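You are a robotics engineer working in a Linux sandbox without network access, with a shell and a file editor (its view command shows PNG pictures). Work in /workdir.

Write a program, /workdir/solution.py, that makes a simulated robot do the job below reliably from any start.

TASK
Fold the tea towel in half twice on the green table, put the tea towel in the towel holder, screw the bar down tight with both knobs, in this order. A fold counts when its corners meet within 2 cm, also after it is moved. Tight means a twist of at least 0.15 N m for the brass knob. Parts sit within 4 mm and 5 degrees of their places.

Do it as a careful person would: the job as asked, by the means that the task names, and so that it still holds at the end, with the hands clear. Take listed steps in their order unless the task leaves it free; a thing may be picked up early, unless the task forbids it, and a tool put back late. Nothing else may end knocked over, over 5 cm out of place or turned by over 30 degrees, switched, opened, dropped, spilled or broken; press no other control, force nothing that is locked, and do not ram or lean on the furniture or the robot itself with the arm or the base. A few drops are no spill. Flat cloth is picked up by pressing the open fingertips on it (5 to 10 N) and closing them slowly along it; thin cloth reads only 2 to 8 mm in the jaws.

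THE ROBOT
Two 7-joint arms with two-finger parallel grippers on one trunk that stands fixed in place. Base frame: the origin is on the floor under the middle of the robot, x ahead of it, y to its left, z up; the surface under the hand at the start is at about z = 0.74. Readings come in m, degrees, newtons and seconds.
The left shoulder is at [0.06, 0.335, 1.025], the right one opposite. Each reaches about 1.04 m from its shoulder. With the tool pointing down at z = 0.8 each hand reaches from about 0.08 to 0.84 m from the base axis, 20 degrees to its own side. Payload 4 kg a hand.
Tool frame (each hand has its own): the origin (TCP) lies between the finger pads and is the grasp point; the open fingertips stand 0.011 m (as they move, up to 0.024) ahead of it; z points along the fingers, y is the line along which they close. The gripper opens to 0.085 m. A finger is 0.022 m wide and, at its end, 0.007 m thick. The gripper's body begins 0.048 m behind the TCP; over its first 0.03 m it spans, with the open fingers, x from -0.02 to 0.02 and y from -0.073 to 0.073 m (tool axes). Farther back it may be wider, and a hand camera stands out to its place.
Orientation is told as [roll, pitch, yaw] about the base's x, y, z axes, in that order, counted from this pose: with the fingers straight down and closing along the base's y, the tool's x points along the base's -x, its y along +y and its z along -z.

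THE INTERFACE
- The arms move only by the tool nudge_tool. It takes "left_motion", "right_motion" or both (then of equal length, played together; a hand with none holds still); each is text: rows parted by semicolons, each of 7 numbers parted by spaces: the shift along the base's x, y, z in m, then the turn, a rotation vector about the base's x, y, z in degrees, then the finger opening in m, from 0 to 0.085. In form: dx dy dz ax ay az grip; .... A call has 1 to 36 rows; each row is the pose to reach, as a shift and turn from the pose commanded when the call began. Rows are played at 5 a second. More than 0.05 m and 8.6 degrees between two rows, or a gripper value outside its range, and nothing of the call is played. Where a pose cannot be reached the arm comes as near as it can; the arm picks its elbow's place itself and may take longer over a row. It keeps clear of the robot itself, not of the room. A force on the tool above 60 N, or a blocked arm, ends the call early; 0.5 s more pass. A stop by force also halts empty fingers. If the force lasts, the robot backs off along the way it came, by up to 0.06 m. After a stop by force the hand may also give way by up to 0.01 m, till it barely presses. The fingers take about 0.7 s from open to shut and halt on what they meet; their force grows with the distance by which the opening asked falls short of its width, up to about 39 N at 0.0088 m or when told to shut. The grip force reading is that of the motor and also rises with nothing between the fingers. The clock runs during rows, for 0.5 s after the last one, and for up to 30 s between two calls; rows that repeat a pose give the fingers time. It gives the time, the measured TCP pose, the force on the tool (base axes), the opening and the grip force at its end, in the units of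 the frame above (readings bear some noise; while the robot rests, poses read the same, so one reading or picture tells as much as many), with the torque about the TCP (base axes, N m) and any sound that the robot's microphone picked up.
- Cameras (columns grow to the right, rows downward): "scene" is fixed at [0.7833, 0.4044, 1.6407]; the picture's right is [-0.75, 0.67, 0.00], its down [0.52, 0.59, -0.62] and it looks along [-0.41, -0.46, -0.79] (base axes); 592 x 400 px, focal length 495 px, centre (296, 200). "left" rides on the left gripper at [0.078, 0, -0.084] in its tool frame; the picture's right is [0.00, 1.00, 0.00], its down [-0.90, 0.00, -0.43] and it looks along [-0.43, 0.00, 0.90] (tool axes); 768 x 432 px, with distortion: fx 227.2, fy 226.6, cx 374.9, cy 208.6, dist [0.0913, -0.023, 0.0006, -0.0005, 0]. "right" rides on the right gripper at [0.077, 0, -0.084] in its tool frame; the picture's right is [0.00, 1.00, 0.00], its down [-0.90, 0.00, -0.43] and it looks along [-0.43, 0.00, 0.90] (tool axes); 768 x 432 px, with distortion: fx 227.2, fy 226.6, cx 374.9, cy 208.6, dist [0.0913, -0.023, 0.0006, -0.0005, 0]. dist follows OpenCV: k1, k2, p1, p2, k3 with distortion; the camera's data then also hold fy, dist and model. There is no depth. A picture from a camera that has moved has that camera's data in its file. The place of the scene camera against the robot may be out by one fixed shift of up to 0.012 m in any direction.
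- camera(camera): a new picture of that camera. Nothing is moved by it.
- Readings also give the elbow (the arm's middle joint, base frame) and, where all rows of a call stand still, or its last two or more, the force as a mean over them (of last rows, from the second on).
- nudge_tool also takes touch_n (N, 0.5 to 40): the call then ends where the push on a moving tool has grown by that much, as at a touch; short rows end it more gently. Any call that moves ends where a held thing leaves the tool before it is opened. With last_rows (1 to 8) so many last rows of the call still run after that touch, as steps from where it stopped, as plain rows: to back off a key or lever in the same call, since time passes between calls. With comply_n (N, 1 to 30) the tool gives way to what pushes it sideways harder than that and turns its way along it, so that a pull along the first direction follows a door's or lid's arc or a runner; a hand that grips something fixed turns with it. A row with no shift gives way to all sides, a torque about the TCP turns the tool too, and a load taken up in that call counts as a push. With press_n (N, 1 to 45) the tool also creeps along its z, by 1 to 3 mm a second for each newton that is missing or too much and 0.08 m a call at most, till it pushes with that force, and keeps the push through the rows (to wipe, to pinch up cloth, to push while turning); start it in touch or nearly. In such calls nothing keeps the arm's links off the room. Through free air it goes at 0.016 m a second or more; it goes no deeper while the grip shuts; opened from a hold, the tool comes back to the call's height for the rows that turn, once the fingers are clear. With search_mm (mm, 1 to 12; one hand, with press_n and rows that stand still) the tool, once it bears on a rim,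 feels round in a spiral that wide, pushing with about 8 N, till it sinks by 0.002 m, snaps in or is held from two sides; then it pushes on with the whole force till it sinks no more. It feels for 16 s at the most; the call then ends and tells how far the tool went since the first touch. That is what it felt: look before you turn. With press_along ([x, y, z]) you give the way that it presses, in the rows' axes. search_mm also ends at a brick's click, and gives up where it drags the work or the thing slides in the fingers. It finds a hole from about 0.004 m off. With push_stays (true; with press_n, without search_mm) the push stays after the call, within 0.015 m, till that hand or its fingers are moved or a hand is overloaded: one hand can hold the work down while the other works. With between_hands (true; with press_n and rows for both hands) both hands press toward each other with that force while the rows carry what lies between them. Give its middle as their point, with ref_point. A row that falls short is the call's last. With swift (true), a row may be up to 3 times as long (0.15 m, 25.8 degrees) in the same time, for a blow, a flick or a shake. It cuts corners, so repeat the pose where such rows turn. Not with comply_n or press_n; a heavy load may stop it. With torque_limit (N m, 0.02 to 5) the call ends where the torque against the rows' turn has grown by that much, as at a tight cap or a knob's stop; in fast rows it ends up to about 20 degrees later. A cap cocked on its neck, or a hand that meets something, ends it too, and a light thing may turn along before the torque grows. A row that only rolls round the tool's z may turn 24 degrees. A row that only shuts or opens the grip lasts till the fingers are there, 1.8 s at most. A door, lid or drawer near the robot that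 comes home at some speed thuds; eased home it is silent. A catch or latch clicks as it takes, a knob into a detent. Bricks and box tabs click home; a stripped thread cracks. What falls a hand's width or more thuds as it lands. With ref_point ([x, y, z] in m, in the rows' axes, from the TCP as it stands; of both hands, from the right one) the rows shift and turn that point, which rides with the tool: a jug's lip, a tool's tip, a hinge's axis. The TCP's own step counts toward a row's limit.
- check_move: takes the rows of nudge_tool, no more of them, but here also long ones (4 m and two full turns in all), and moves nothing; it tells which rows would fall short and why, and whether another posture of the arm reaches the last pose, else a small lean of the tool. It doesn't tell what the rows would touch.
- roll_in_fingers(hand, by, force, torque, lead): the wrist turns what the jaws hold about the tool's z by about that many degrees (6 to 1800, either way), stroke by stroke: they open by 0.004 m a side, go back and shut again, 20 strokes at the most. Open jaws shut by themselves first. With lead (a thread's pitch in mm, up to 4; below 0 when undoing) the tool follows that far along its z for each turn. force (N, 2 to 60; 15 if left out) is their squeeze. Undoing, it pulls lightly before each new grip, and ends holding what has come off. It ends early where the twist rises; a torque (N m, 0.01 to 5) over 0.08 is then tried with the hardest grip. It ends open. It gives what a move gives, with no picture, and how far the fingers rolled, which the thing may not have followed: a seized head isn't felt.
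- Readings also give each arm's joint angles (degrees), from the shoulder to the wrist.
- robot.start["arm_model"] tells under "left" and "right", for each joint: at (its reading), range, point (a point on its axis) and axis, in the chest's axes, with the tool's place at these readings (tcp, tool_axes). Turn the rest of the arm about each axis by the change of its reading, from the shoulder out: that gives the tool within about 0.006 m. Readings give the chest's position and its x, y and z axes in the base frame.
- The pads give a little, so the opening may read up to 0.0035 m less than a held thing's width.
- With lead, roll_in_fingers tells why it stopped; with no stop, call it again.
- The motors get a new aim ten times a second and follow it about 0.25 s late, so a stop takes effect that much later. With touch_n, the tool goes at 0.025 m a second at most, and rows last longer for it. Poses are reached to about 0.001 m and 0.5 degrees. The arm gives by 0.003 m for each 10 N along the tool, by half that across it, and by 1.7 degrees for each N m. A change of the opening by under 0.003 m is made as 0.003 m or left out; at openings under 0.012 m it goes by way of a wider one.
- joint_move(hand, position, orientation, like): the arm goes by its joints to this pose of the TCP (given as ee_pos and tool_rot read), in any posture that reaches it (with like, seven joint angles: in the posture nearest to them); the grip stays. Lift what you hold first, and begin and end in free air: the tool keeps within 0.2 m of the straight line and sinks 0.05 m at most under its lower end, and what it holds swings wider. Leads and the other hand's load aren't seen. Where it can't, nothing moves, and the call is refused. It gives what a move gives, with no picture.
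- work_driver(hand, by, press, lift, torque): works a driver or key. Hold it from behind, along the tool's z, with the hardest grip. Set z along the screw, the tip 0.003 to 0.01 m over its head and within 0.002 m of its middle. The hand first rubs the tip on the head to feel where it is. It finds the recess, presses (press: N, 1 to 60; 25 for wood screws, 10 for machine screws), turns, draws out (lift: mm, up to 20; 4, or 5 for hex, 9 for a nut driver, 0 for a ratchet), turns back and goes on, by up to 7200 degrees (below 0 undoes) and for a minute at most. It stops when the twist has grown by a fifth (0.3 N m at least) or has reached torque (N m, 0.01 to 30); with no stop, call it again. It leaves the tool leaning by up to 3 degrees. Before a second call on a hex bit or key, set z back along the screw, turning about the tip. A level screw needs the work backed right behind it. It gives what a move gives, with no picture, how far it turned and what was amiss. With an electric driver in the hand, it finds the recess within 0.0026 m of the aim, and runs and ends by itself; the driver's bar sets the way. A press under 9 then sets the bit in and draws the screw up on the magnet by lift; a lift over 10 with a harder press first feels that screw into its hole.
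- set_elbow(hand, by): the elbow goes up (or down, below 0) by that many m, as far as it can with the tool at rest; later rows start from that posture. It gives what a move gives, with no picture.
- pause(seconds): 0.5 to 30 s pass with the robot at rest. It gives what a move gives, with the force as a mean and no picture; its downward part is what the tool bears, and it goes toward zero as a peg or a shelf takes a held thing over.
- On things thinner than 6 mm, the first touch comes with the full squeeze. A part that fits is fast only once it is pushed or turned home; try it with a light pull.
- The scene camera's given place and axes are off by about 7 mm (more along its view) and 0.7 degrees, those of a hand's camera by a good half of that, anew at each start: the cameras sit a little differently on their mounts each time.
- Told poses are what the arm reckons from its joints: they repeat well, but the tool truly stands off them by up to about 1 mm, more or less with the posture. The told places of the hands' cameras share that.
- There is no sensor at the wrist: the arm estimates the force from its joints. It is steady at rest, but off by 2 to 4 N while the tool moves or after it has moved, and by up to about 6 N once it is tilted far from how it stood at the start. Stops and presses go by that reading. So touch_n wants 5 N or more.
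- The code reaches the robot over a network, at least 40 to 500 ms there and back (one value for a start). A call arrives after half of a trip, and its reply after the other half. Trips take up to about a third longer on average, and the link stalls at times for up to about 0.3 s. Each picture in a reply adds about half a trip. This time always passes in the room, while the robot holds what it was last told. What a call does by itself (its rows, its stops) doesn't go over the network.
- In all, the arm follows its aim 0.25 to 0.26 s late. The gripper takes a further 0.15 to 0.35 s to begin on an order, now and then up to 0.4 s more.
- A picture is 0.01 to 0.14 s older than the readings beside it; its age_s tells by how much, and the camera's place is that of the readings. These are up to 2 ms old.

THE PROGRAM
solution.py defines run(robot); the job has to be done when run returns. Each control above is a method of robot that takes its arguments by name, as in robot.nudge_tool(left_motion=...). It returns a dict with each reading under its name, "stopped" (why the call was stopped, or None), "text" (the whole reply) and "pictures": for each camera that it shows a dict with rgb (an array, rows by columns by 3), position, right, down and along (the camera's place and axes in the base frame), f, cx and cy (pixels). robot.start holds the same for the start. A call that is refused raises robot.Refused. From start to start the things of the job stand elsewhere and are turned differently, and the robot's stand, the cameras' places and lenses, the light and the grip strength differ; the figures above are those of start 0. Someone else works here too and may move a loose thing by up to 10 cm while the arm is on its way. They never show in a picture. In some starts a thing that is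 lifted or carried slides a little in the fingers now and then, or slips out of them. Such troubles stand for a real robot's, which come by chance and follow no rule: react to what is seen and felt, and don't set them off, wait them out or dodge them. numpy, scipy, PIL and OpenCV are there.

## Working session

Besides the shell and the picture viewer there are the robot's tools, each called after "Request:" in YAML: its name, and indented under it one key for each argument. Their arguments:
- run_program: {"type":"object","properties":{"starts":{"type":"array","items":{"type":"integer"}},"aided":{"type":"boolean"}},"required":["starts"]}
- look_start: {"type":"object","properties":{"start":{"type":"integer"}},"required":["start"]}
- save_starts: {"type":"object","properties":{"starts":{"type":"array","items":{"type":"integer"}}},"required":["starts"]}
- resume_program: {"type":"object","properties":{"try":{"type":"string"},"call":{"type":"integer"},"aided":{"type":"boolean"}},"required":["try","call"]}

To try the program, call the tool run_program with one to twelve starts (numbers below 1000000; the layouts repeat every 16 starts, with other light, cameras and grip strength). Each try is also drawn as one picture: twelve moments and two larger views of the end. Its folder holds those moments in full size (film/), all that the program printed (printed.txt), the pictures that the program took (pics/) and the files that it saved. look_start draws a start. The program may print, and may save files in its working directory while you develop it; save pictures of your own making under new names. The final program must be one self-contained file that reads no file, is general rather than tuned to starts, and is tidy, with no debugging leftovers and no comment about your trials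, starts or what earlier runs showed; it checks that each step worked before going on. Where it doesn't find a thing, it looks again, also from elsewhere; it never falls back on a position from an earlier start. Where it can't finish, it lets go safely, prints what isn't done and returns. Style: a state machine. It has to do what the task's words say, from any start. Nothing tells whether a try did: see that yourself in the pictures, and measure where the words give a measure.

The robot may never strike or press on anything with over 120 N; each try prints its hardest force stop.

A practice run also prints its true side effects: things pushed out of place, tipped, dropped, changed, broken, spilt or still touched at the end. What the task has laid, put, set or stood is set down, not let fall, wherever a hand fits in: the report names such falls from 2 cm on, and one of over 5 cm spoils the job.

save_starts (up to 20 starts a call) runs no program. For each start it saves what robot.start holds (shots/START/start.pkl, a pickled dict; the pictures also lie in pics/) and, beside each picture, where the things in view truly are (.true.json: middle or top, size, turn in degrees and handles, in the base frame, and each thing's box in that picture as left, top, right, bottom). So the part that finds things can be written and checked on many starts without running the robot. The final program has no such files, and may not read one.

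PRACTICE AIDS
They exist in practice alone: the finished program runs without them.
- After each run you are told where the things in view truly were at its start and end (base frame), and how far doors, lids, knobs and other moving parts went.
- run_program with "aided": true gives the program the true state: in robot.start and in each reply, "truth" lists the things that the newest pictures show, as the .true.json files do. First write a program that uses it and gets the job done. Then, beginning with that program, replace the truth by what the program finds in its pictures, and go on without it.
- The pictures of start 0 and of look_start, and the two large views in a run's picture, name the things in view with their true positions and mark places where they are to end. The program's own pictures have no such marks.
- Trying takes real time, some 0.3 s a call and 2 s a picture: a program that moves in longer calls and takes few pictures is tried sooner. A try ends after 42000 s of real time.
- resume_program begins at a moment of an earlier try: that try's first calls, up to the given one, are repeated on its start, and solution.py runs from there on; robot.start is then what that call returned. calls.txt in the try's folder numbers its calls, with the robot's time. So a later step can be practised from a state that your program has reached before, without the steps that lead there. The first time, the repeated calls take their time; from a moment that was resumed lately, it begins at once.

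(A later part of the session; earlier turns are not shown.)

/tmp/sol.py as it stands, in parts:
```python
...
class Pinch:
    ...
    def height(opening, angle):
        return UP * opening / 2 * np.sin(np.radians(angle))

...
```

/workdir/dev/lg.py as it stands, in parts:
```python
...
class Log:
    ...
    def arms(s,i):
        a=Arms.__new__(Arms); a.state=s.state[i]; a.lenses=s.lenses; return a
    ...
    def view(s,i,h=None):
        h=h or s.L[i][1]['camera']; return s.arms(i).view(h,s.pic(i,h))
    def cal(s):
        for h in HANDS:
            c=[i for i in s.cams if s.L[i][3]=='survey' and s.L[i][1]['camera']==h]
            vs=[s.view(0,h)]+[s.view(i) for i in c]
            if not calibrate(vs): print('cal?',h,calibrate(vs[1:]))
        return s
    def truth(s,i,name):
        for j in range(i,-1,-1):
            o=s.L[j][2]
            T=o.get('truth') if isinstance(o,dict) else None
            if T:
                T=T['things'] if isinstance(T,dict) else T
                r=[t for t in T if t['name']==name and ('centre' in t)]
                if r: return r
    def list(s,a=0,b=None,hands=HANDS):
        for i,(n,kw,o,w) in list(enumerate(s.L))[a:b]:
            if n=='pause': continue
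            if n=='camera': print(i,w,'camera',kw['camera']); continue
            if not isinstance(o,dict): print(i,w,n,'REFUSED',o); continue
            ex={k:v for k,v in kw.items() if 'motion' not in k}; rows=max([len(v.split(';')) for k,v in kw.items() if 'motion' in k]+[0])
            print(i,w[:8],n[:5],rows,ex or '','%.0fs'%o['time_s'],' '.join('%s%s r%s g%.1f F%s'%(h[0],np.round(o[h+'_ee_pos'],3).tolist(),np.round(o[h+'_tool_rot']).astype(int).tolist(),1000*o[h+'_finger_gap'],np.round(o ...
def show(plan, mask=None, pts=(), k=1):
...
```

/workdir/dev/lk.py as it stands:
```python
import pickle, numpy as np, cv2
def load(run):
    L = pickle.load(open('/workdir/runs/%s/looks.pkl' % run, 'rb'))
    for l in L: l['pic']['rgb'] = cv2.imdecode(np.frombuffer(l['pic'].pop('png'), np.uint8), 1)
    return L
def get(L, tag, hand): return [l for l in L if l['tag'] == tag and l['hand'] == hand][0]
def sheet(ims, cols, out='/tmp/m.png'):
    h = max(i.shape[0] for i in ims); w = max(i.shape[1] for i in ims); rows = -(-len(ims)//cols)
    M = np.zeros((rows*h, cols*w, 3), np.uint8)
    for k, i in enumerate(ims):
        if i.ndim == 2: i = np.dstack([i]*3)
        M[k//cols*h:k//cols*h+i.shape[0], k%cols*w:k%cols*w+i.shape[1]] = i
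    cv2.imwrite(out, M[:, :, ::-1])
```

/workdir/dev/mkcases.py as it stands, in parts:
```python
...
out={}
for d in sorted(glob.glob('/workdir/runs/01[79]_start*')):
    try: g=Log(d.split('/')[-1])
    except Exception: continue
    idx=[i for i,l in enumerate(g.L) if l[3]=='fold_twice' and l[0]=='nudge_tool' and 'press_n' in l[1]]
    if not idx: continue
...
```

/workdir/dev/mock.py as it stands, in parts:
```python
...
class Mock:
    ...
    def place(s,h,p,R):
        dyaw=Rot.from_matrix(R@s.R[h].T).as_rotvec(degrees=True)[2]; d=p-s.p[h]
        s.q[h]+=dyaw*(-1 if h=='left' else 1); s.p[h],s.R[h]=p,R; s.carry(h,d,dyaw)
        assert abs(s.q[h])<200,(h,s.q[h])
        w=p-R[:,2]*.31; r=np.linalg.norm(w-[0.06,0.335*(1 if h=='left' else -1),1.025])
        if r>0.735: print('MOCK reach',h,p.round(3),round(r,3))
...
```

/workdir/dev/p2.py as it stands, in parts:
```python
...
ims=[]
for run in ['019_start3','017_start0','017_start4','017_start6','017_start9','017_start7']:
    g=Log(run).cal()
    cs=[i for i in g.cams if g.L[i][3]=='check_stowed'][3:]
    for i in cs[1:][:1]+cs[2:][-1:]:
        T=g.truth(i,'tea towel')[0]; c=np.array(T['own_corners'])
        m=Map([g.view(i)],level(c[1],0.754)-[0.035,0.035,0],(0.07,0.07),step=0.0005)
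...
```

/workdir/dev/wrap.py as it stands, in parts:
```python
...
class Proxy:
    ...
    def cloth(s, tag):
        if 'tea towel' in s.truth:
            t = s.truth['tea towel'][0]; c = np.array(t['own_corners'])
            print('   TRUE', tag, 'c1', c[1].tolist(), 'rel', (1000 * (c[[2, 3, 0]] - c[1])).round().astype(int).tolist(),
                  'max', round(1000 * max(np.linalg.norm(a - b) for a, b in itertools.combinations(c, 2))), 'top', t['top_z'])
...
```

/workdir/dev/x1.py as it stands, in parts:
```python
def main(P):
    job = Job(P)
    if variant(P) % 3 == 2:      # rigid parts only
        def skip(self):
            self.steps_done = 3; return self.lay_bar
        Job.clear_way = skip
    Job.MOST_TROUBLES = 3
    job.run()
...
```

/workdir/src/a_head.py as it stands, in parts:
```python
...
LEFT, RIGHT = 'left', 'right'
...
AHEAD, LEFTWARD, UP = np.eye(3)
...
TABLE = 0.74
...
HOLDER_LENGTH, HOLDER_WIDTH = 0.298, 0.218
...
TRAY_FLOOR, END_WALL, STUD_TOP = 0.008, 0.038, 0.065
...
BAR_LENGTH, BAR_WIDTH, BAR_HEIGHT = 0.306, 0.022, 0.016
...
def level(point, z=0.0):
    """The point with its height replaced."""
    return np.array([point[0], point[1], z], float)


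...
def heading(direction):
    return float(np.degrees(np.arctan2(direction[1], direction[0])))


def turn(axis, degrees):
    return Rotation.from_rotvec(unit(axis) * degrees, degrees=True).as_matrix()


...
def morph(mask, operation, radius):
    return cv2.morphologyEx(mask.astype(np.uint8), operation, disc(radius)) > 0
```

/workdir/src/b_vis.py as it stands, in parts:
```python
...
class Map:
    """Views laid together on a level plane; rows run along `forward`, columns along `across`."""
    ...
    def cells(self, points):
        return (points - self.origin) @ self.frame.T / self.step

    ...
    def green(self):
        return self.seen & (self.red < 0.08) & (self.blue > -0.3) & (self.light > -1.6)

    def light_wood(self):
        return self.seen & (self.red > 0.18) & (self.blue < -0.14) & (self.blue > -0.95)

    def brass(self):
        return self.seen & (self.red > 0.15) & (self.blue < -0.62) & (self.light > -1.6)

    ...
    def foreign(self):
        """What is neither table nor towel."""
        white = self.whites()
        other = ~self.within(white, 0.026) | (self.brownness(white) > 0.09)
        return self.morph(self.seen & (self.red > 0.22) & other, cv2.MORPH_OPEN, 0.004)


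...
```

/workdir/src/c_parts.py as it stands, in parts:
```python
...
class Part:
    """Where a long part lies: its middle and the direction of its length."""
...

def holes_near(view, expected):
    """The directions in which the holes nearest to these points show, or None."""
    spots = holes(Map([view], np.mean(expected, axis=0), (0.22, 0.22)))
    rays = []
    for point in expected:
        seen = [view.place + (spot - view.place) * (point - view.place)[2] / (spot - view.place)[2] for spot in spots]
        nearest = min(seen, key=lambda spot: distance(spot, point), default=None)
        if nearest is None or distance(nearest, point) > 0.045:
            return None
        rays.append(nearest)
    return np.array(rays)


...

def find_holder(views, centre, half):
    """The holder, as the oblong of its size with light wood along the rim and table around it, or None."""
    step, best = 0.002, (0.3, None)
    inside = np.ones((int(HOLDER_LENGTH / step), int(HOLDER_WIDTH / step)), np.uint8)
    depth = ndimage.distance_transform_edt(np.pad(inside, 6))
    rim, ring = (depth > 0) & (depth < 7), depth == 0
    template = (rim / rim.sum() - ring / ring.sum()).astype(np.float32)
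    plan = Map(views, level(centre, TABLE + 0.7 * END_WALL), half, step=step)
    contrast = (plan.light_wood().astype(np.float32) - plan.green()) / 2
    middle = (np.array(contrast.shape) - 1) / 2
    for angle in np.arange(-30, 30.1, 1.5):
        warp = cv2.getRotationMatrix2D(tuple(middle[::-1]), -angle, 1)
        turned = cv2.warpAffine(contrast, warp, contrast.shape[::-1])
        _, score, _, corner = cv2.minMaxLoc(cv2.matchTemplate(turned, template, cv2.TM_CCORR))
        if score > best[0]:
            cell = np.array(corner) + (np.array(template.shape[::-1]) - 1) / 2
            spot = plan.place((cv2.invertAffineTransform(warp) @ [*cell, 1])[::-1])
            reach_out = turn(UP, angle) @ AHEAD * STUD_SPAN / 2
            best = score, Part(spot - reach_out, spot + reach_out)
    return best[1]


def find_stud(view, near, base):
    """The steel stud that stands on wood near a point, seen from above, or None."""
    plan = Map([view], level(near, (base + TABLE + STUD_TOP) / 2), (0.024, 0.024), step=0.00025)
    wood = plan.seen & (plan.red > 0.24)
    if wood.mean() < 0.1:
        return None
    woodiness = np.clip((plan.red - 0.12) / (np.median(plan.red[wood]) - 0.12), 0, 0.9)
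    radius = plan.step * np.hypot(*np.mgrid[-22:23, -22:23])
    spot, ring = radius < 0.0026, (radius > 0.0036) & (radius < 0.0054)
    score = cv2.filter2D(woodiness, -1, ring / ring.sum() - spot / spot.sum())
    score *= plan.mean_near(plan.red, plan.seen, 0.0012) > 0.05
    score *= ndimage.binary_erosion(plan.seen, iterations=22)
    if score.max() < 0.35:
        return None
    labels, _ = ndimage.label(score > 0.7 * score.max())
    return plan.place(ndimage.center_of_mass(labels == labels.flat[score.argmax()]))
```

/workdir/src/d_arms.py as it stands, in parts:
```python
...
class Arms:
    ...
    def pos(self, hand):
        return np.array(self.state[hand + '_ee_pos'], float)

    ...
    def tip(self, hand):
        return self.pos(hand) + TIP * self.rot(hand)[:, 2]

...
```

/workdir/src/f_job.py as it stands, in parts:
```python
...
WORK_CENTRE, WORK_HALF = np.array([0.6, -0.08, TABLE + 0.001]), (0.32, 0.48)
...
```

View /tmp/m.png

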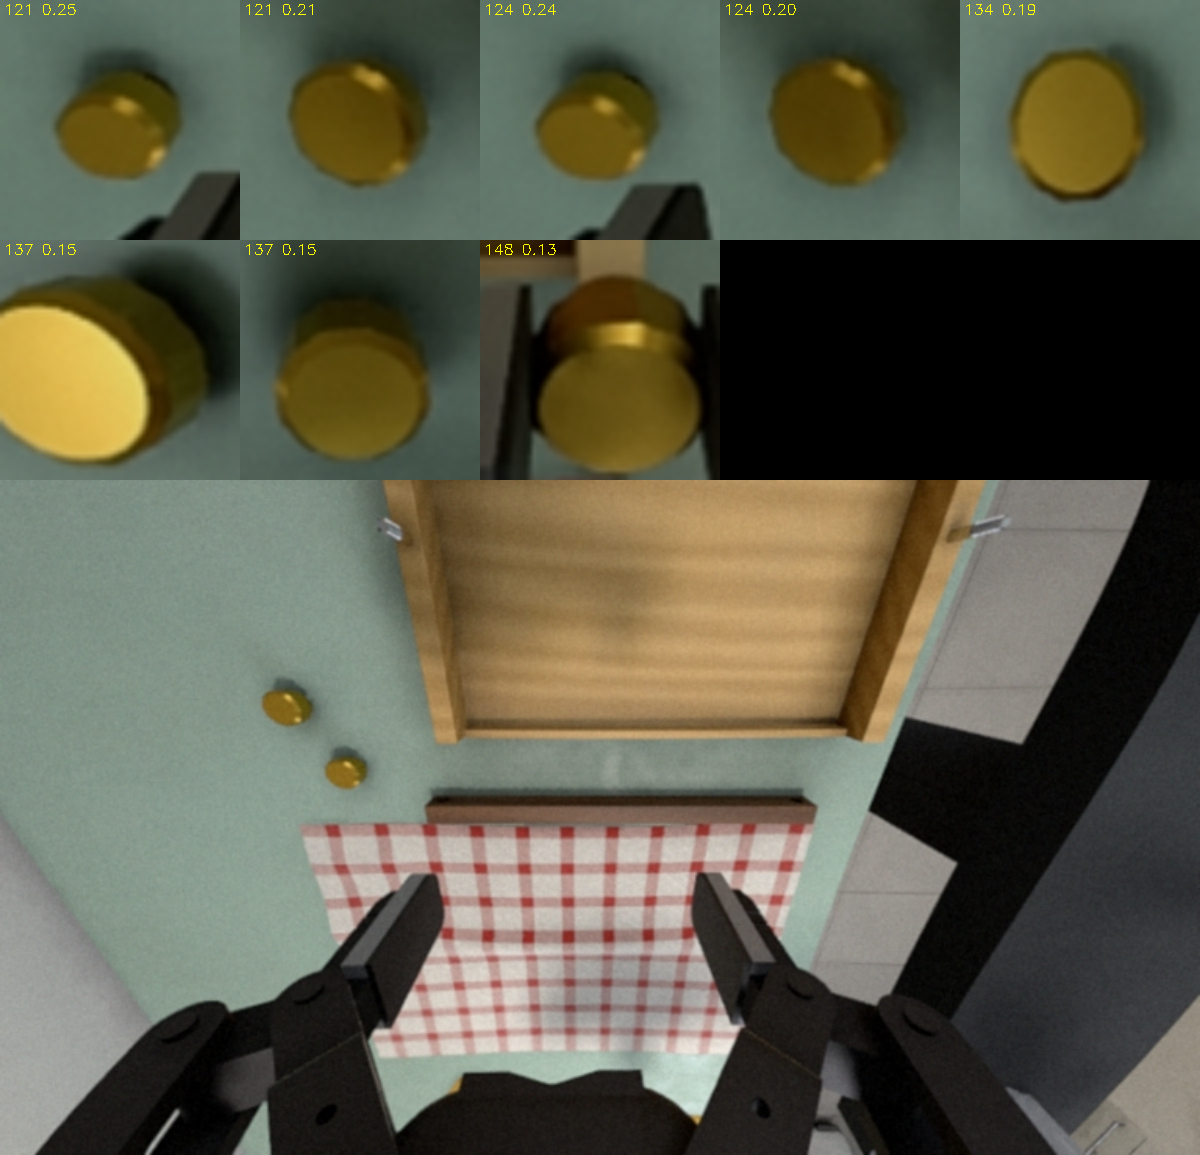

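```bash
cd /workdir; cat > dev/p3.py <<'E'
exec(open('/workdir/dev/lg.py').read())
ims=[]
for run,idx in (('019_start2',(61,67)),('019_start8',(63,)),('019_start5',(32,)),('019_start11',(32,))):
    g=Log(run).cal()
    for i in idx:
        if i not in g.cams: i=min(g.cams,key=lambda c:abs(c-i))
        v=g.view(i); m=Map([v],level(WORK_CENTRE,.756),WORK_HALF); t=g.truth(i,'holder bar')[0]
        print(run,i,t['centre'],t['yaw'],t['tilt'],v.place)
        c=np.array(t['centre']); d=turn(UP,t['yaw'])@AHEAD
        for name,p in (('bar',c+.05*d),('bar-6',c+.05*d-.009*LEFTWARD),('tray',np.array([.5,-.27,0])),('wall',np.array([.5,-.159,0])),('end',np.array([.657,-.22,0])),('nb',np.array([.55,-.46,0]))):
            a,b=np.round(m.cells(p)).astype(int); print('  ',name,[round(float(np.median(x[a-3:a+4,b-1:b+2])),2) for x in (m.red,m.blue,m.light)],end='')
        print()
        dark=m.seen&(m.red>.2)&(m.blue>-.75*m.red-0.02)&(m.light+m.red<-.25)
        ims.append(show(m,m.morph(dark,cv2.MORPH_OPEN,.004))[:,330:])
sheet(ims,3)
E
python3 dev/p3.py
```

```text
019_start2 61 [0.536, -0.094, 0.751] -180.0 90 [ 0.5642 -0.222   1.0173]
   bar [0.32, -0.07, -0.47]   bar-6 [0.45, -0.37, -1.37]   tray [0.31, -0.35, -0.01]   wall [0.3, -0.27, 0.07]   end [0.36, -0.44, -0.43]   nb [0.0, 0.0, 0.0]
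019_start2 67 [0.536, -0.094, 0.751] -180.0 90 [ 0.563  -0.1619  1.0574]
   bar [0.32, -0.08, -0.48]   bar-6 [0.3, -0.17, -1.08]   tray [0.0, 0.0, 0.0]   wall [0.3, -0.29, 0.01]   end [0.34, -0.43, -0.5]   nb [0.0, 0.0, 0.0]
019_start8 63 [0.523, -0.127, 0.748] -176.0 0 [ 0.5693 -0.2201  1.0141]
   bar [0.34, -0.06, -0.55]   bar-6 [0.3, -0.03, -0.66]   tray [0.31, -0.33, -0.08]   wall [0.34, -0.34, -0.2]   end [0.39, -0.54, -0.54]   nb [0.0, 0.0, 0.0]
019_start5 32 [0.515, -0.109, 0.748] -176.0 0 [ 0.6488 -0.2653  0.9397]
   bar [0.38, -0.14, -0.81]   bar-6 [0.37, -0.12, -1.12]   tray [0.32, -0.38, -0.3]   wall [0.45, -0.84, -0.84]   end [0.32, -0.37, -0.53]   nb [0.0, 0.0, 0.0]
019_start11 32 [0.497, -0.12, 0.748] 176.0 0 [ 0.5696 -0.2189  1.0184]
   bar [0.34, -0.1, -0.5]   bar-6 [0.34, -0.12, -0.69]   tray [0.32, -0.34, 0.05]   wall [0.32, -0.33, 0.0]   end [0.35, -0.47, -0.24]   nb [0.0, 0.0, 0.0]
```

View /tmp/m.png

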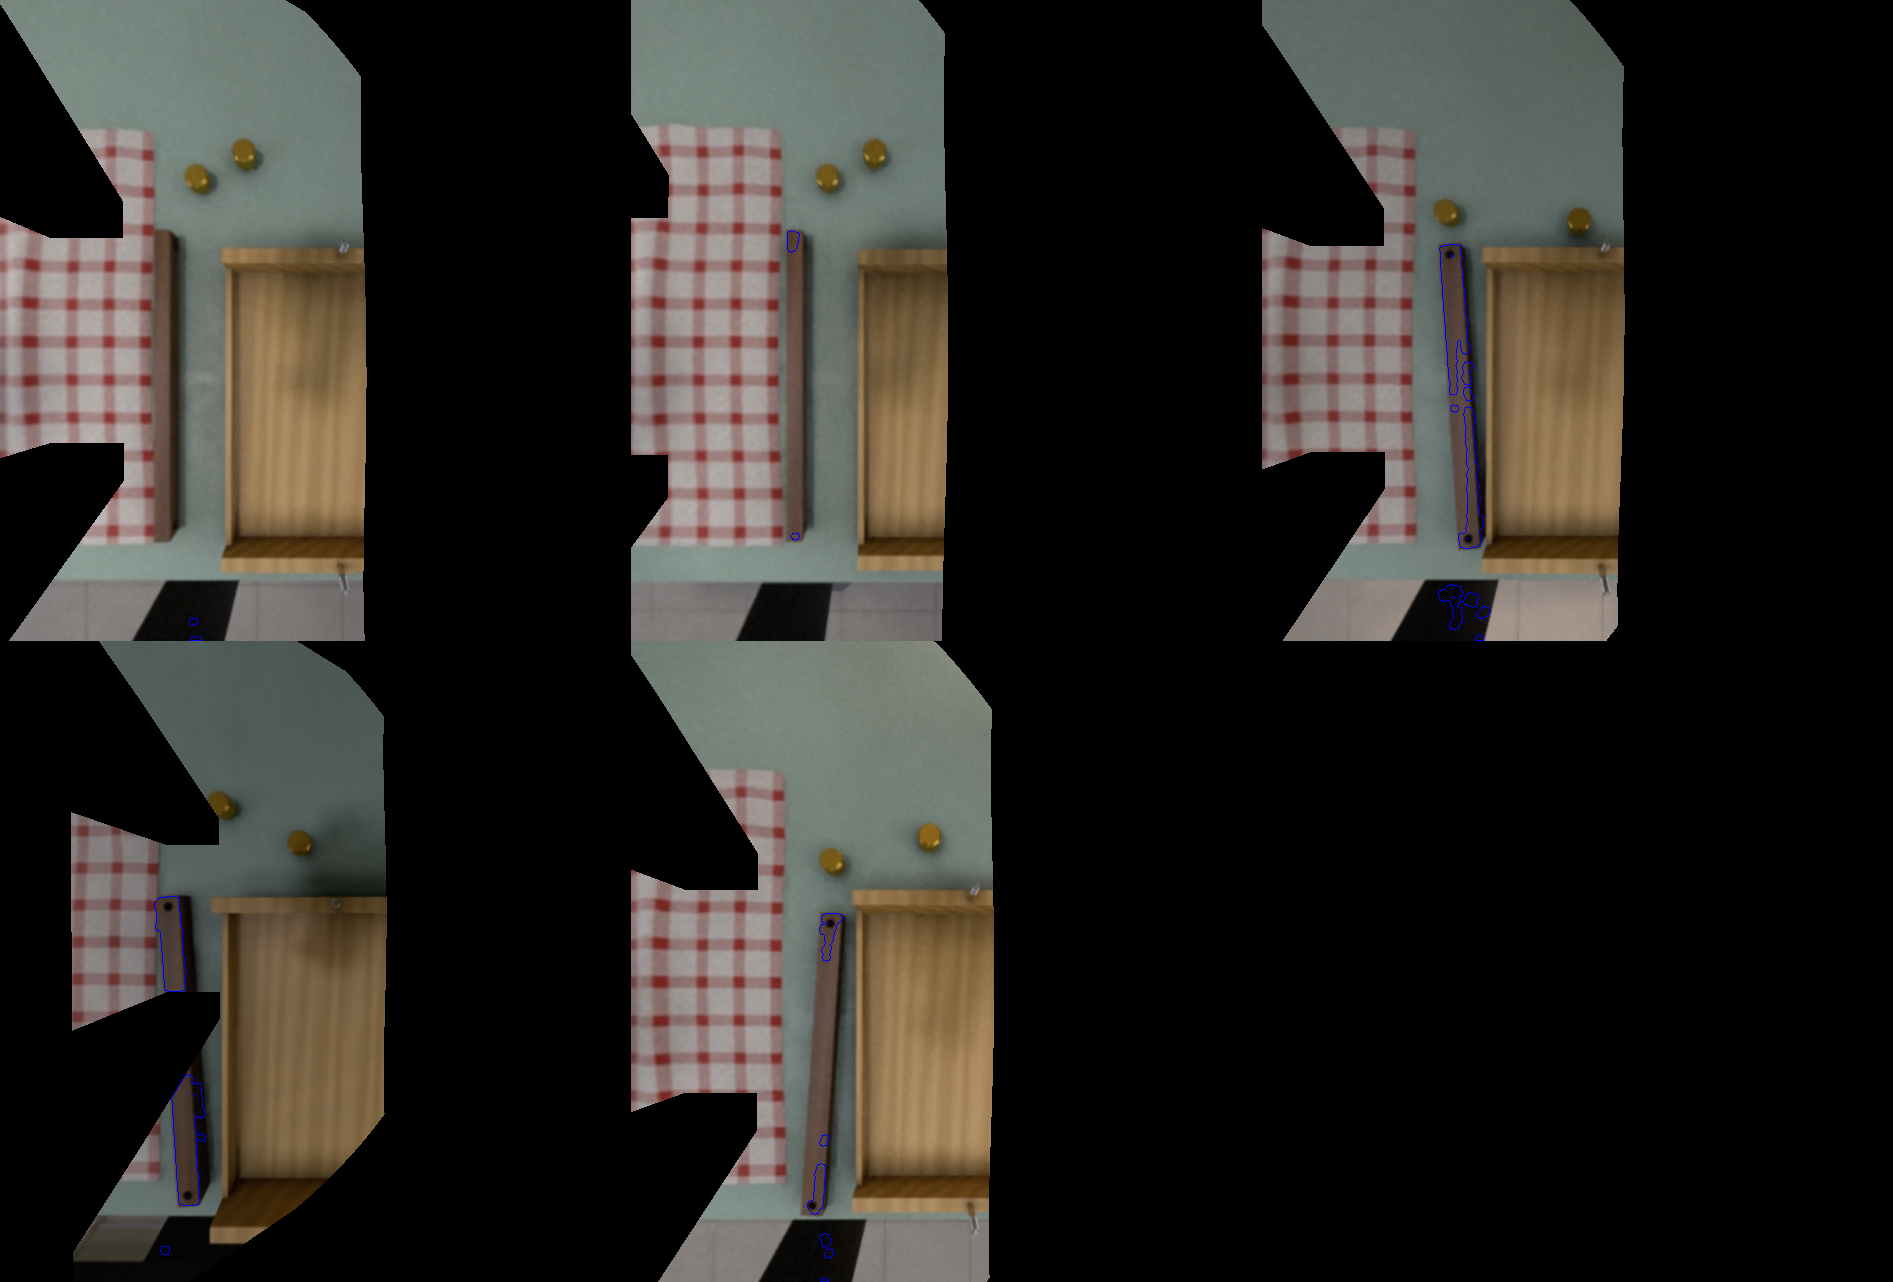

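```bash
cd /workdir; python3 - <<'E'
p='src/c_parts.py'; s=open(p).read()
s=s.replace('''def holes_near(''','''def find_bar_by_shape(view, centre, half):
    """The ends of the top of a strip of dark wood, or None; the bar's known length tells their height."""
    plan = Map([view], level(centre, TABLE + BAR_WIDTH), half)
    labels, count = ndimage.label(plan.morph(plan.foreign() & (plan.blue > -0.22), cv2.MORPH_OPEN, 0.004))
    clear = ndimage.binary_erosion(plan.seen, iterations=2)
    for number in range(1, count + 1):
        points = plan.place(np.argwhere(labels == number))
        middle = points.mean(axis=0)
        spreads, axes = np.linalg.eigh(np.cov(points.T))
        axis = axes[:, 2] * np.sign(axes[0, 2])
        along = (points - middle) @ axis
        if 0.96 < np.ptp(along) / BAR_LENGTH < 1.25 and spreads[1] < 0.009 ** 2 and clear[labels == number].mean() > 0.99:
            ends = middle + np.outer((along.min(), along.max()), axis)
            return view.place + (ends - view.place) * BAR_LENGTH / np.ptp(along)
    return None


def holes_near(''')
open(p,'w').write(s)
E
cat > dev/p3.py <<'E'
exec(open('/workdir/dev/lg.py').read())
for run in ('019_start2','019_start8','019_start5','019_start11'):
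    g=Log(run).cal()
    for i in g.cams:
        if g.L[i][3]=='lay_bar' and g.L[i][1]['camera']=='right' and g.arms(i).pos(RIGHT)[2]>.9:
            v=g.view(i); t=g.truth(i,'holder bar')[0]; e=find_bar_by_shape(v,WORK_CENTRE,WORK_HALF)
            print(run[4:],i,t['tilt'],v.place.round(2),None if e is None else ((1000*(e.mean(0)-t['centre']-[0,0,.011 if t['tilt'] else .008])).round(1),round((heading(e[1]-e[0])-t['yaw']+90)%180-90,1)))
E
python3 dev/p3.py
```

```text
start2 23 0 [ 0.52 -0.32  1.05] None
start2 32 0 [ 0.56 -0.22  1.02] None
start2 35 0 [ 0.48 -0.22  1.04] None
start2 52 90 [ 0.52 -0.32  1.05] None
start2 61 90 [ 0.56 -0.22  1.02] (array([-5.7,  4.6, -9.5]), 0.4)
start2 64 90 [ 0.48 -0.22  1.04] None
start2 67 90 [ 0.56 -0.16  1.06] None
start2 70 90 [ 0.61 -0.27  1.05] (array([-0.5,  0.3, -1.9]), 0.0)
start2 73 90 [ 0.56 -0.22  1.09] None
start2 76 90 [ 0.52 -0.32  1.05] None
start2 85 90 [ 0.56 -0.22  1.02] None
start2 88 90 [ 0.48 -0.22  1.04] None
start2 91 90 [ 0.56 -0.16  1.06] (array([-1.4, -0.9, -3.9]), 0.1)
start2 94 90 [ 0.61 -0.27  1.05] (array([-0.5,  0.2, -1.9]), 0.0)
start2 97 90 [ 0.56 -0.22  1.09] None
start8 23 0 [ 0.53 -0.32  1.05] None
start8 32 0 [ 0.57 -0.22  1.02] None
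start8 35 0 [ 0.49 -0.22  1.04] None
start8 54 0 [ 0.53 -0.32  1.05] None
start8 63 0 [ 0.57 -0.22  1.01] (array([ 0.8, -0.4, -0.8]), -0.3)
start8 66 0 [ 0.49 -0.22  1.04] None
start8 80 0 [ 0.53 -0.32  1.05] None
start8 92 0 [ 0.57 -0.22  1.01] (array([ 0. ,  0.1, -2.2]), -0.1)
start8 95 0 [ 0.49 -0.22  1.03] None
start5 23 0 [ 0.53 -0.32  1.05] None
start5 38 0 [ 0.57 -0.22  1.01] None
start5 41 0 [ 0.49 -0.22  1.04] None
start5 69 0 [ 0.53 -0.32  1.05] None
start5 84 0 [ 0.57 -0.22  1.01] (array([-2.1, -2.7,  1. ]), 0.1)
start5 87 0 [ 0.49 -0.22  1.04] None
start11 23 0 [ 0.53 -0.32  1.05] None
start11 32 0 [ 0.57 -0.22  1.02] None
start11 35 0 [ 0.49 -0.22  1.04] None
```

```bash
cd /workdir; python3 - <<'E'
import re
p='src/c_parts.py'; s=open(p).read()
a=s.index('def find_bar_by_shape'); b=s.index('def holes_near(')
s=s[:a]+s[b:]
a=s.index('def find_holder'); b=s.index('def find_stud')
s=s[:a]+'''def find_oblong(plan, contrast, length, width, least):
    """The oblong of this size along whose rim the contrast most exceeds that around it, or None."""
    depth = ndimage.distance_transform_edt(np.pad(np.ones((int(length / plan.step), int(width / plan.step))), 6))
    rim, ring = (depth > 0) & (depth < 7), depth == 0
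    template = (rim / rim.sum() - ring / ring.sum()).astype(np.float32)
    middle, best = (np.array(contrast.shape) - 1) / 2, (least, None)
    for angle in np.arange(-45, 45.1, 1.5):
        warp = cv2.getRotationMatrix2D(tuple(middle[::-1]), -angle, 1)
        turned = cv2.warpAffine(contrast.astype(np.float32), warp, contrast.shape[::-1])
        _, score, _, corner = cv2.minMaxLoc(cv2.matchTemplate(turned, template, cv2.TM_CCORR))
        if score > best[0]:
            cell = np.array(corner) + (np.array(template.shape[::-1]) - 1) / 2
            spot = plan.place((cv2.invertAffineTransform(warp) @ [*cell, 1])[::-1])
            half = turn(UP, angle) @ AHEAD * length / 2
            best = score, Part(spot - half, spot + half)
    return best[1]


def find_holder(views, centre, half):
    """The holder, by the light wood along its rim and the table around it, or None."""
    plan = Map(views, level(centre, TABLE + 0.7 * END_WALL), half, step=0.002)
    return find_oblong(plan, (1.0 * plan.light_wood() - plan.green()) / 2, HOLDER_LENGTH, HOLDER_WIDTH, 0.3)


def find_bar_by_shape(views, centre, half):
    """The bar, however it lies, as a strip of dark wood, or None."""
    plan = Map(views, level(centre, TABLE + BAR_WIDTH), half, step=0.002)
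    return find_oblong(plan, plan.dark_wood(), BAR_LENGTH, BAR_HEIGHT, 0.45)


'''+s[b:]
open(p,'w').write(s)
p='src/b_vis.py'; s=open(p).read()
s=s.replace('''    def brass(self):''','''    def dark_wood(self):
        return self.seen & (self.red > 0.24) & (self.red < 0.5) & (self.blue > -0.22) & (self.light < -0.3)

    def brass(self):''')
open(p,'w').write(s)
E
cat > dev/p3.py <<'E'
exec(open('/workdir/dev/lg.py').read())
import time
for run in ('019_start2','019_start8','019_start5','019_start11','017_start0','017_start4','017_start7','019_start3'):
    g=Log(run).cal(); out=[]
    for i in g.cams:
        if g.L[i][3] in ('lay_bar','check_stowed','clear_way') and g.L[i][1]['camera']=='right' and g.arms(i).pos(RIGHT)[2]>.9:
            v=g.view(i); t=g.truth(i,'holder bar')[0]; e=find_bar_by_shape([v],WORK_CENTRE,WORK_HALF)
            out.append('%d:'%i+('-' if e is None else '%s,%.0f'%((1000*(e.centre-t['centre'])[:2]).round().astype(int).tolist(),(heading(e.forward)-t['yaw']+90)%180-90)))
    print(run,' '.join(out).replace(', ',','))
E
python3 dev/p3.py
```

```text
019_start2 23:[14,-7],2 32:[-1,-4],0 35:[-3,-4],2 52:[-36,-1],0 61:[0,-1],0 64:[0,-1],0 67:[-2,-1],0 70:[0,-1],0 73:[-2,-1],0 76:[-32,-1],0 85:[0,-1],0 88:[0,-1],0 91:[-2,-1],0 94:[0,-1],0 97:[0,-1],0
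019_start8 23:[-28,-8],0 32:[1,-2],0 35:[-1,-2],0 54:[-15,-7],0 63:[-1,-2],0 66:[1,-2],0 80:[-17,-8],0 92:[-1,-4],0 95:[1,-2],0
019_start5 23:[-28,-9],0 38:[-3,-5],0 41:[-5,-5],0 69:[38,-8],-0 84:[-4,-5],-0 87:[-5,-3],1
019_start11 23:[-10,-5],1 32:[7,-2],1 35:[3,-2],1
017_start0 21:- 30:- 63:- 72:[5,-5],2 104:- 135:- 145:-
017_start4 91:[-1,-8],-0 122:[-16,-7],1 132:[-13,-7],-0
017_start7 21:[-8,-5],0 33:[2,0],0 67:[-10,-5],0 76:[2,0],0 124:[-8,-5],0 158:[-10,-7],0 168:[2,-2],0
019_start3 23:[2,-1],0 26:[-3,-1],2 91:[-18,-1],0 122:[-17,-4],2 132:[-10,-2],0
```

```bash
cd /workdir; cat > dev/p4.py <<'E'
exec(open('/workdir/dev/lg.py').read())
for s in range(12):
    g=Log('019_start%d'%s).cal(); i=[i for i in g.cams if g.L[i][1]['camera']=='right'][0]
    v=g.view(i); m=Map([v],level(WORK_CENTRE,.756),WORK_HALF); t=g.truth(i,'holder bar')[0]
    c=np.array(t['centre']); d=turn(UP,t['yaw'])@AHEAD
    cells=np.round(m.cells(np.array([c+k*d for k in np.linspace(-.12,.12,40)]))).astype(int); ok=m.seen[tuple(cells.T)]
    cl=m.cloth(.075)&(m.red>.24)&(m.red<.5)
    print(s,[np.percentile(x[tuple(cells[ok].T)],[10,50,90]).round(2).tolist() for x in (m.red,m.blue,m.light)],'pink',[np.percentile(x[cl],[10,50]).round(2).tolist() for x in (m.blue,m.light)])
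E
python3 dev/p4.py
```

```text
0 [[0.35, 0.36, 0.38], [-0.12, -0.1, -0.07], [-0.39, -0.28, -0.25]] pink [[0.01, 0.04], [-0.08, 0.1]]
1 [[0.36, 0.38, 0.42], [-0.17, -0.15, -0.1], [-0.93, -0.66, -0.62]] pink [[0.02, 0.03], [-0.49, -0.24]]
2 [[0.34, 0.36, 0.39], [-0.16, -0.13, -0.1], [-0.68, -0.57, -0.51]] pink [[0.03, 0.04], [-0.42, -0.17]]
3 [[0.44, 0.46, 0.5], [-0.29, -0.21, -0.19], [-0.82, -0.66, -0.61]] pink [[-0.02, 0.01], [-0.46, -0.21]]
4 [[0.35, 0.37, 0.4], [-0.16, -0.13, -0.09], [-0.94, -0.67, -0.63]] pink [[0.02, 0.03], [-0.58, -0.27]]
5 [[0.36, 0.4, 0.42], [-0.19, -0.17, -0.1], [-1.03, -0.89, -0.85]] pink [[-0.03, 0.02], [-0.51, -0.29]]
6 [[0.38, 0.4, 0.43], [-0.17, -0.14, -0.11], [-0.83, -0.73, -0.62]] pink [[0.01, 0.03], [-0.4, -0.23]]
7 [[0.37, 0.39, 0.4], [-0.18, -0.15, -0.13], [-0.77, -0.64, -0.61]] pink [[0.02, 0.03], [-0.51, -0.23]]
8 [[0.36, 0.38, 0.4], [-0.18, -0.13, -0.1], [-0.81, -0.62, -0.58]] pink [[0.0, 0.03], [-0.41, -0.19]]
9 [[0.36, 0.37, 0.4], [-0.14, -0.11, -0.09], [-0.83, -0.6, -0.55]] pink [[0.0, 0.03], [-0.45, -0.17]]
10 [[0.35, 0.36, 0.39], [-0.14, -0.12, -0.1], [-0.56, -0.44, -0.39]] pink [[0.0, 0.03], [-0.17, 0.0]]
11 [[0.37, 0.38, 0.4], [-0.2, -0.16, -0.13], [-0.87, -0.65, -0.6]] pink [[-0.0, 0.02], [-0.38, -0.21]]
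```

```bash
cd /workdir; python3 - <<'E'
p='src/b_vis.py'; s=open(p).read()
s=s.replace("(self.red > 0.24) & (self.red < 0.5) & (self.blue > -0.22) & (self.light < -0.3)","(self.red > 0.24) & (self.blue < -0.03) & (self.blue > -0.65 * self.red)")
open(p,'w').write(s)
E
python3 dev/p3.py; python3 - <<'E'
exec(open('/workdir/dev/lg.py').read())
g=Log('019_start5'); g.list(50,65,(RIGHT,)); g.list(100,106,(RIGHT,))
E
cat dev/mock.py | head -80
```

```text
019_start2 23:[-43,-6],0 32:[-5,-6],0 35:[-5,-4],0 52:[-34,-1],0 61:[0,-1],0 64:[0,-1],0 67:[-2,-1],0 70:[0,-1],0 73:[-2,-3],0 76:[-36,-1],0 85:[0,-1],0 88:[0,-1],0 91:[-2,-1],0 94:[0,-1],0 97:[0,-1],0
019_start8 23:[-19,-10],2 32:[1,-4],0 35:[-4,-2],-2 54:[-21,-10],0 63:[1,-4],0 66:[-3,-2],-1 80:[-23,-10],0 92:[-1,-4],0 95:[-1,-2],-1
019_start5 23:- 38:[-3,-5],0 41:[-5,-3],0 69:[47,-12],-4 84:[-4,-7],-0 87:[-5,-3],1
019_start11 23:[5,-5],-0 32:[7,-4],-0 35:[1,-3],-0
017_start0 21:[23,-4],0 30:[5,-5],0 63:[3,-7],0 72:[5,-5],0 104:[29,-6],0 135:[23,-6],0 145:[-6,-4],-1
017_start4 91:[1,-8],-0 122:[-1,-8],-0 132:[-13,-5],-0
017_start7 21:[-10,-7],0 33:[2,0],0 67:[-10,-7],0 76:[2,0],0 124:[-2,-6],0 158:[-12,-7],0 168:[-5,-4],-1
019_start3 23:[2,-3],0 26:[-2,-3],0 91:[-18,-1],0 122:[2,-5],-2 132:[28,-6],0
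50 lay_bar nudge 3  106s r[0.514,-0.112,0.851] r[0,0,-176] g22.0 F[1,0,-1] 
51 lay_bar nudge 4  108s r[0.514,-0.266,0.849] r[0,0,-180] g22.0 F[0,1,-1] 
52 lay_bar nudge 4  110s  
54 lay_bar camera left
55 lay_bar nudge 1  112s r[0.516,-0.266,0.833] r[0,-1,-180] g22.0 F[0,-1,0] 
56 lay_bar nudge 9 {'touch_n': 7} 114s r[0.515,-0.265,0.825] r[0,-1,-180] g22.0 F[0,0,-1] stopped in row 4 (right hand): the force on the tool changed
57 lay_bar nudge 7 {'press_n': 8, 'search_mm': 5} 121s r[0.514,-0.262,0.811] r[0,-1,-179] g22.0 F[1,0,0] stopped in row 7 (right hand): it sank and bears again, or i
58 lay_bar nudge 4 {'touch_n': 10} 122s r[0.514,-0.262,0.811] r[0,-1,-179] g22.0 F[0,0,-1] stopped in row 3 (right hand): the force on the tool changed
59 lay_bar joint 0 {'hand': 'left', 'position': [0.5137, -0.0853, 0.9479], 'orientation': [30.000593739444113, 0.026797868216626185, 179.95359072709323], 'like': [42.8115008283999, 35, 0, 80, 0, 65, -42.81150082839989]} 127s r[0.514,-0.262,0.811] r[0,-1,-179] g22.0 F[0,1,-2] 
60 lay_bar nudge 8  129s  
61 lay_bar nudge 2  130s r[0.513,-0.262,0.85] r[0,-1,-179] g22.0 F[0,1,-2] 
62 lay_bar nudge 6  132s r[0.514,-0.12,0.791] r[0,0,-180] g22.0 F[1,0,-1] 
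63 lay_bar nudge 6 {'touch_n': 7} 135s r[0.514,-0.121,0.766] r[0,0,180] g22.0 F[-1,0,1] stopped in row 6 (right hand): the force on the tool changed
64 lay_bar nudge 3  137s r[0.514,-0.121,0.766] r[0,0,180] g37.2 F[-1,0,1] 
100 lay_bar camera left
101 lay_bar nudge 1  203s r[0.513,-0.265,0.834] r[0,0,-180] g22.0 F[0,0,-1] 
102 lay_bar nudge 9 {'touch_n': 7} 205s r[0.514,-0.266,0.819] r[0,0,-180] g22.0 F[0,1,0] stopped in row 6 (right hand): the force on the tool changed
103 lay_bar nudge 7 {'press_n': 8, 'search_mm': 5} 212s r[0.514,-0.263,0.804] r[0,-4,-179] g22.0 F[1,-1,2] stopped in row 7 (right hand): it sank and bears again, or i
104 lay_bar nudge 3 {'touch_n': 10} 213s r[0.514,-0.263,0.804] r[0,-4,-179] g22.0 F[0,0,0] stopped in row 3 (right hand): the force on the tool changed
105 lay_bar nudge 3  215s r[0.514,-0.263,0.804] r[0,-4,-179] g37.2 F[1,0,0] 
"""A crude kinematic stand-in, only to shake out programming errors."""
import numpy as np, cv2, pickle, sys, time
from scipy.spatial.transform import Rotation as Rot
TEX=np.load('/workdir/dev/tex.npy'); T=0.74
R0=np.diag([-1.,1,-1]); H=('left','right')
def Rz(a): return Rot.from_euler('z',a,degrees=True).as_matrix()
def reach(g): return 0.0571*np.sqrt(1-((g/2-0.0049)/0.0571)**2)-0.0329
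K=np.array([[227.2,0,374.9],[0,226.6,208.6],[0,0,1]]); D=np.array([0.0913,-0.023,0.0006,-0.0005,0])
uv=np.dstack(np.meshgrid(np.arange(768.),np.arange(432.))).reshape(-1,1,2)
RAYS=np.column_stack([cv2.undistortPointsIter(uv,K,D,None,None,(3,40,1e-7)).reshape(-1,2),np.ones(len(uv))]).astype(np.float32)
CAM=np.array([[0,1,0],[-np.cos(.445),0,-np.sin(.445)],[-np.sin(.445),0,np.cos(.445)]])
class Refused(Exception): pass
class Mock:
    Refused=Refused
    def __init__(s,hook=None,bar=(0.55,-0.11,3),knobs=((0.72,-0.12),(0.75,-0.2))):
        s.p={'left':np.array([0.4372,0.1425,1.0709]),'right':np.array([0.5515,-0.3809,1.0056])}
        s.R={h:R0.copy() for h in H}; s.g={h:0.085 for h in H}; s.q={'left':139.9,'right':-152.5}; s.t=0; s.hook=hook
        s.holder=np.array([0.515,-0.265]); s.bar=np.array([bar[0],bar[1],T]); s.baryaw=bar[2]
        s.knobs=[np.array([*k,T]) for k in knobs]; s.held={h:None for h in H}; s.turned={}
        s.folds=0; s.tw=np.array([0.585,0.08]); s.twz=T+0.001; s.n=0; s.lifted=False
        s.start=s.reply(pics=H)
    def size(s): return np.array([(0.437,0.313),(0.218,0.313),(0.218,0.156)][s.folds])
    def render(s,h):
        eye=s.p[h]+s.R[h]@[0.078,0,-0.084]; ax=CAM@s.R[h].T; rays=RAYS@ax.astype(np.float32)
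        col=np.zeros((len(rays),3),np.float32); dn=np.minimum(rays[:,2],-1e-3)
        def at(z): return eye[:2].astype(np.float32)+rays[:,:2]*((z-eye[2])/dn)[:,None].astype(np.float32)
        layers=[]
        def rect(c,half,z,colour,yaw=0): layers.append((z,'r',c,half,colour,yaw))
        def disc(c,r,z,colour): layers.append((z,'d',c,r,colour,0))
        wood=(.33,-.35,0); 
        rect(s.holder,(.149,.109),T+.008,wood)
        for e in (-1,1):
            for z in (.02,.03,.038): rect(s.holder+[e*.142,0],(.007,.109),T+z,wood)
            rect(s.holder+[0,e*.106],(.149,.003),T+.02,wood)
            for z in (.04,.046,.055,.06,.065): disc(s.holder+[e*.142,0],.0028,T+z,(.13,.03,0))
        rect(s.bar[:2],(.153,.011),s.bar[2]+.016,(.45,-.2,-.9),s.baryaw)
        for e in (-1,1): disc(s.bar[:2]+(Rz(s.baryaw)@[e*.142,0,0])[:2],.0035,s.bar[2]+.0161,(.1,0,-2.5))
        for k in s.knobs:
            for z in (.002,.009,.018): disc(k[:2],.012,k[2]+z,(.4,-1.4,-.2))
        layers.append((s.twz,'t',s.tw,s.size()/2,None,0))
        for z,kind,c,half,colour,yaw in sorted(layers,key=lambda l:l[0]):
            if z>eye[2]-0.02: continue
            d=(at(z)-np.float32(c))@Rz(yaw)[:2,:2].astype(np.float32)
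            m=(np.hypot(*d.T)<half) if kind=='d' else (np.abs(d)<np.float32(half)).all(1)
            if kind=='t':
                u=(d[m]+half)*1000
                if s.folds==1: u=np.column_stack([218-u[:,0],u[:,1]])
                if s.folds==2: u=np.column_stack([218+u[:,0],156-u[:,1]])
                col[m]=TEX[np.clip(u[:,0],0,TEX.shape[0]-1).round().astype(int),np.clip(u[:,1],0,TEX.shape[1]-1).round().astype(int)]
            else: col[m]=colour
        G=np.exp(col[:,2])*130; im=np.column_stack([G*np.exp(col[:,0]-.17),G,G*np.exp(col[:,1]-.06)])-4
        return dict(rgb=np.clip(im,0,255).astype(np.uint8).reshape(432,768,3),position=eye,right=ax[0],down=ax[1],along=ax[2],f=227.2,fy=226.6,cx=374.9,cy=208.6,dist=D)
    def reply(s,stopped=None,pics=(),text=''):
        o=dict(stopped=stopped,text=text,time_s=s.t,pictures={h:s.render(h) for h in pics})
        for h in H:
            o[h+'_ee_pos']=s.p[h].tolist(); o[h+'_tool_rot']=Rot.from_matrix(s.R[h]@R0).as_euler('xyz',degrees=True).tolist()
            o[h+'_finger_gap']=s.g[h]; o[h+'_joint angles']=[0]*6+[s.q[h]]; o[h+'_ft_force']=[0,0,0]
        s.n+=1
        if s.hook and hasattr(s,'start'): s.hook(s)
        return o
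    def camera(s,camera): s.t+=.3; return {k:v for k,v in s.reply(pics=(camera,)).items() if k in ('pictures','text','stopped')}
    def joint_move(s,hand,position,orientation,like):
        s.t+=2; s.q[hand]=0; s.place(hand,np.array(position),Rot.from_euler('xyz',orientation,degrees=True).as_matrix()@R0); s.q[hand]=like[6]; assert abs(like[6])<175,like
        return s.reply()
    def pause(s,seconds): s.t+=seconds; return s.reply()
    def floor(s,h):
        """lowest TCP z here"""
        p=s.p[h]; tip=p+s.R[h][:,2]*reach(s.g[h]); d=tip[:2]-s.holder; z=T+0.001; held=s.held[h]
        stud=min(np.hypot(*(p[:2]-s.holder-[e*.142,0])) for e in (-1,1))
        if held=='bar':
            off=np.hypot(*(s.bar[:2]-s.holder)); return T+.027+(.038 if off<.002 else .065 if off<.02 else 0)
        if isinstance(held,int): return T+.027+(.060 if stud<.001 else .065 if stud<.012 else 0)
        if abs(d[0])<.149 and abs(d[1])<.109: z=T+(.038 if abs(d[0])>.135 else .013)
        for k in s.knobs:
            if s.g[h]<.01 and np.hypot(*(tip[:2]-k[:2]))<.012: z=max(z,k[2]+.018)
        return z+p[2]-tip[2]
    def grip(s,h,g):
        p=s.p[h]; held=s.held[h]
        w={None:0,'bar':.022,'cloth':.005}.get(held,.0235)
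        if held is not None and g>w+.002:
```

```bash
cd /workdir; cat > dev/p5.py <<'E'
exec(open('/workdir/dev/lg.py').read())
import glob
ims=[]
for d in sorted(glob.glob('/workdir/runs/01[79]_start*')):
    run=d.split('/')[-1]; g=Log(run)
    cs=[i for i in g.cams if g.L[i][3]=='fold_twice']
    if len(cs)<4: continue
    g.cal(); out=[]
    for i in cs[2:4]:
        a=g.arms(i); h=g.L[i][1]['camera']; v=g.view(i); tip=a.tip(h)
        m=Map([v],level(tip,.741),(.14,.14)); cl=m.cloth(.075)
        P=m.place(np.argwhere(cl))-tip
        out.append('%s %.0f area%.0f'%(h,1000*P[:,1].min(),(P[:,1]<-.05).sum()/100))
        if h==LEFT and len(ims)<12: im=show(m,cl,[level(tip,.741)]).copy(); cv2.putText(im,run,(3,14),0,.5,(255,255,0),1); ims.append(im)
    c=np.array(g.truth(cs[2],'tea towel')[0]['own_corners']); print(run,out,'c0 z',c[0,2],'c3 z',c[3,2])
sheet(ims,4)
E
python3 dev/p5.py
```

```text
017_start0 ['left -22 area0', 'right -35 area0'] c0 z 0.862 c3 z 0.872
017_start1 ['left -28 area0', 'right -30 area0'] c0 z 0.858 c3 z 0.869
017_start10 ['left -61 area3', 'right -73 area12'] c0 z 0.741 c3 z 0.867
017_start3 ['left -20 area0', 'right -28 area0'] c0 z 0.864 c3 z 0.871
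017_start4 ['left -14 area0', 'right -41 area0'] c0 z 0.879 c3 z 0.874
017_start6 ['left -26 area0', 'right -37 area0'] c0 z 0.861 c3 z 0.875
017_start7 ['left -21 area0', 'right -39 area0'] c0 z 0.876 c3 z 0.868
017_start9 ['left -21 area0', 'right -21 area0'] c0 z 0.862 c3 z 0.869
019_start0 ['left -54 area1', 'right -69 area11'] c0 z 0.741 c3 z 0.894
019_start1 ['left -62 area3', 'right -77 area16'] c0 z 0.741 c3 z 0.863
019_start10 ['left -64 area3', 'right -75 area10'] c0 z 0.741 c3 z 0.866
019_start3 ['left -21 area0', 'right -24 area0'] c0 z 0.86 c3 z 0.869
019_start4 ['left -52 area0', 'right -66 area12'] c0 z 0.741 c3 z 0.865
019_start6 ['left -24 area0', 'right -36 area0'] c0 z 0.862 c3 z 0.863
019_start7 ['left -52 area0', 'right -67 area13'] c0 z 0.741 c3 z 0.86
019_start9 ['left -62 area3', 'right -73 area11'] c0 z 0.741 c3 z 0.871
```

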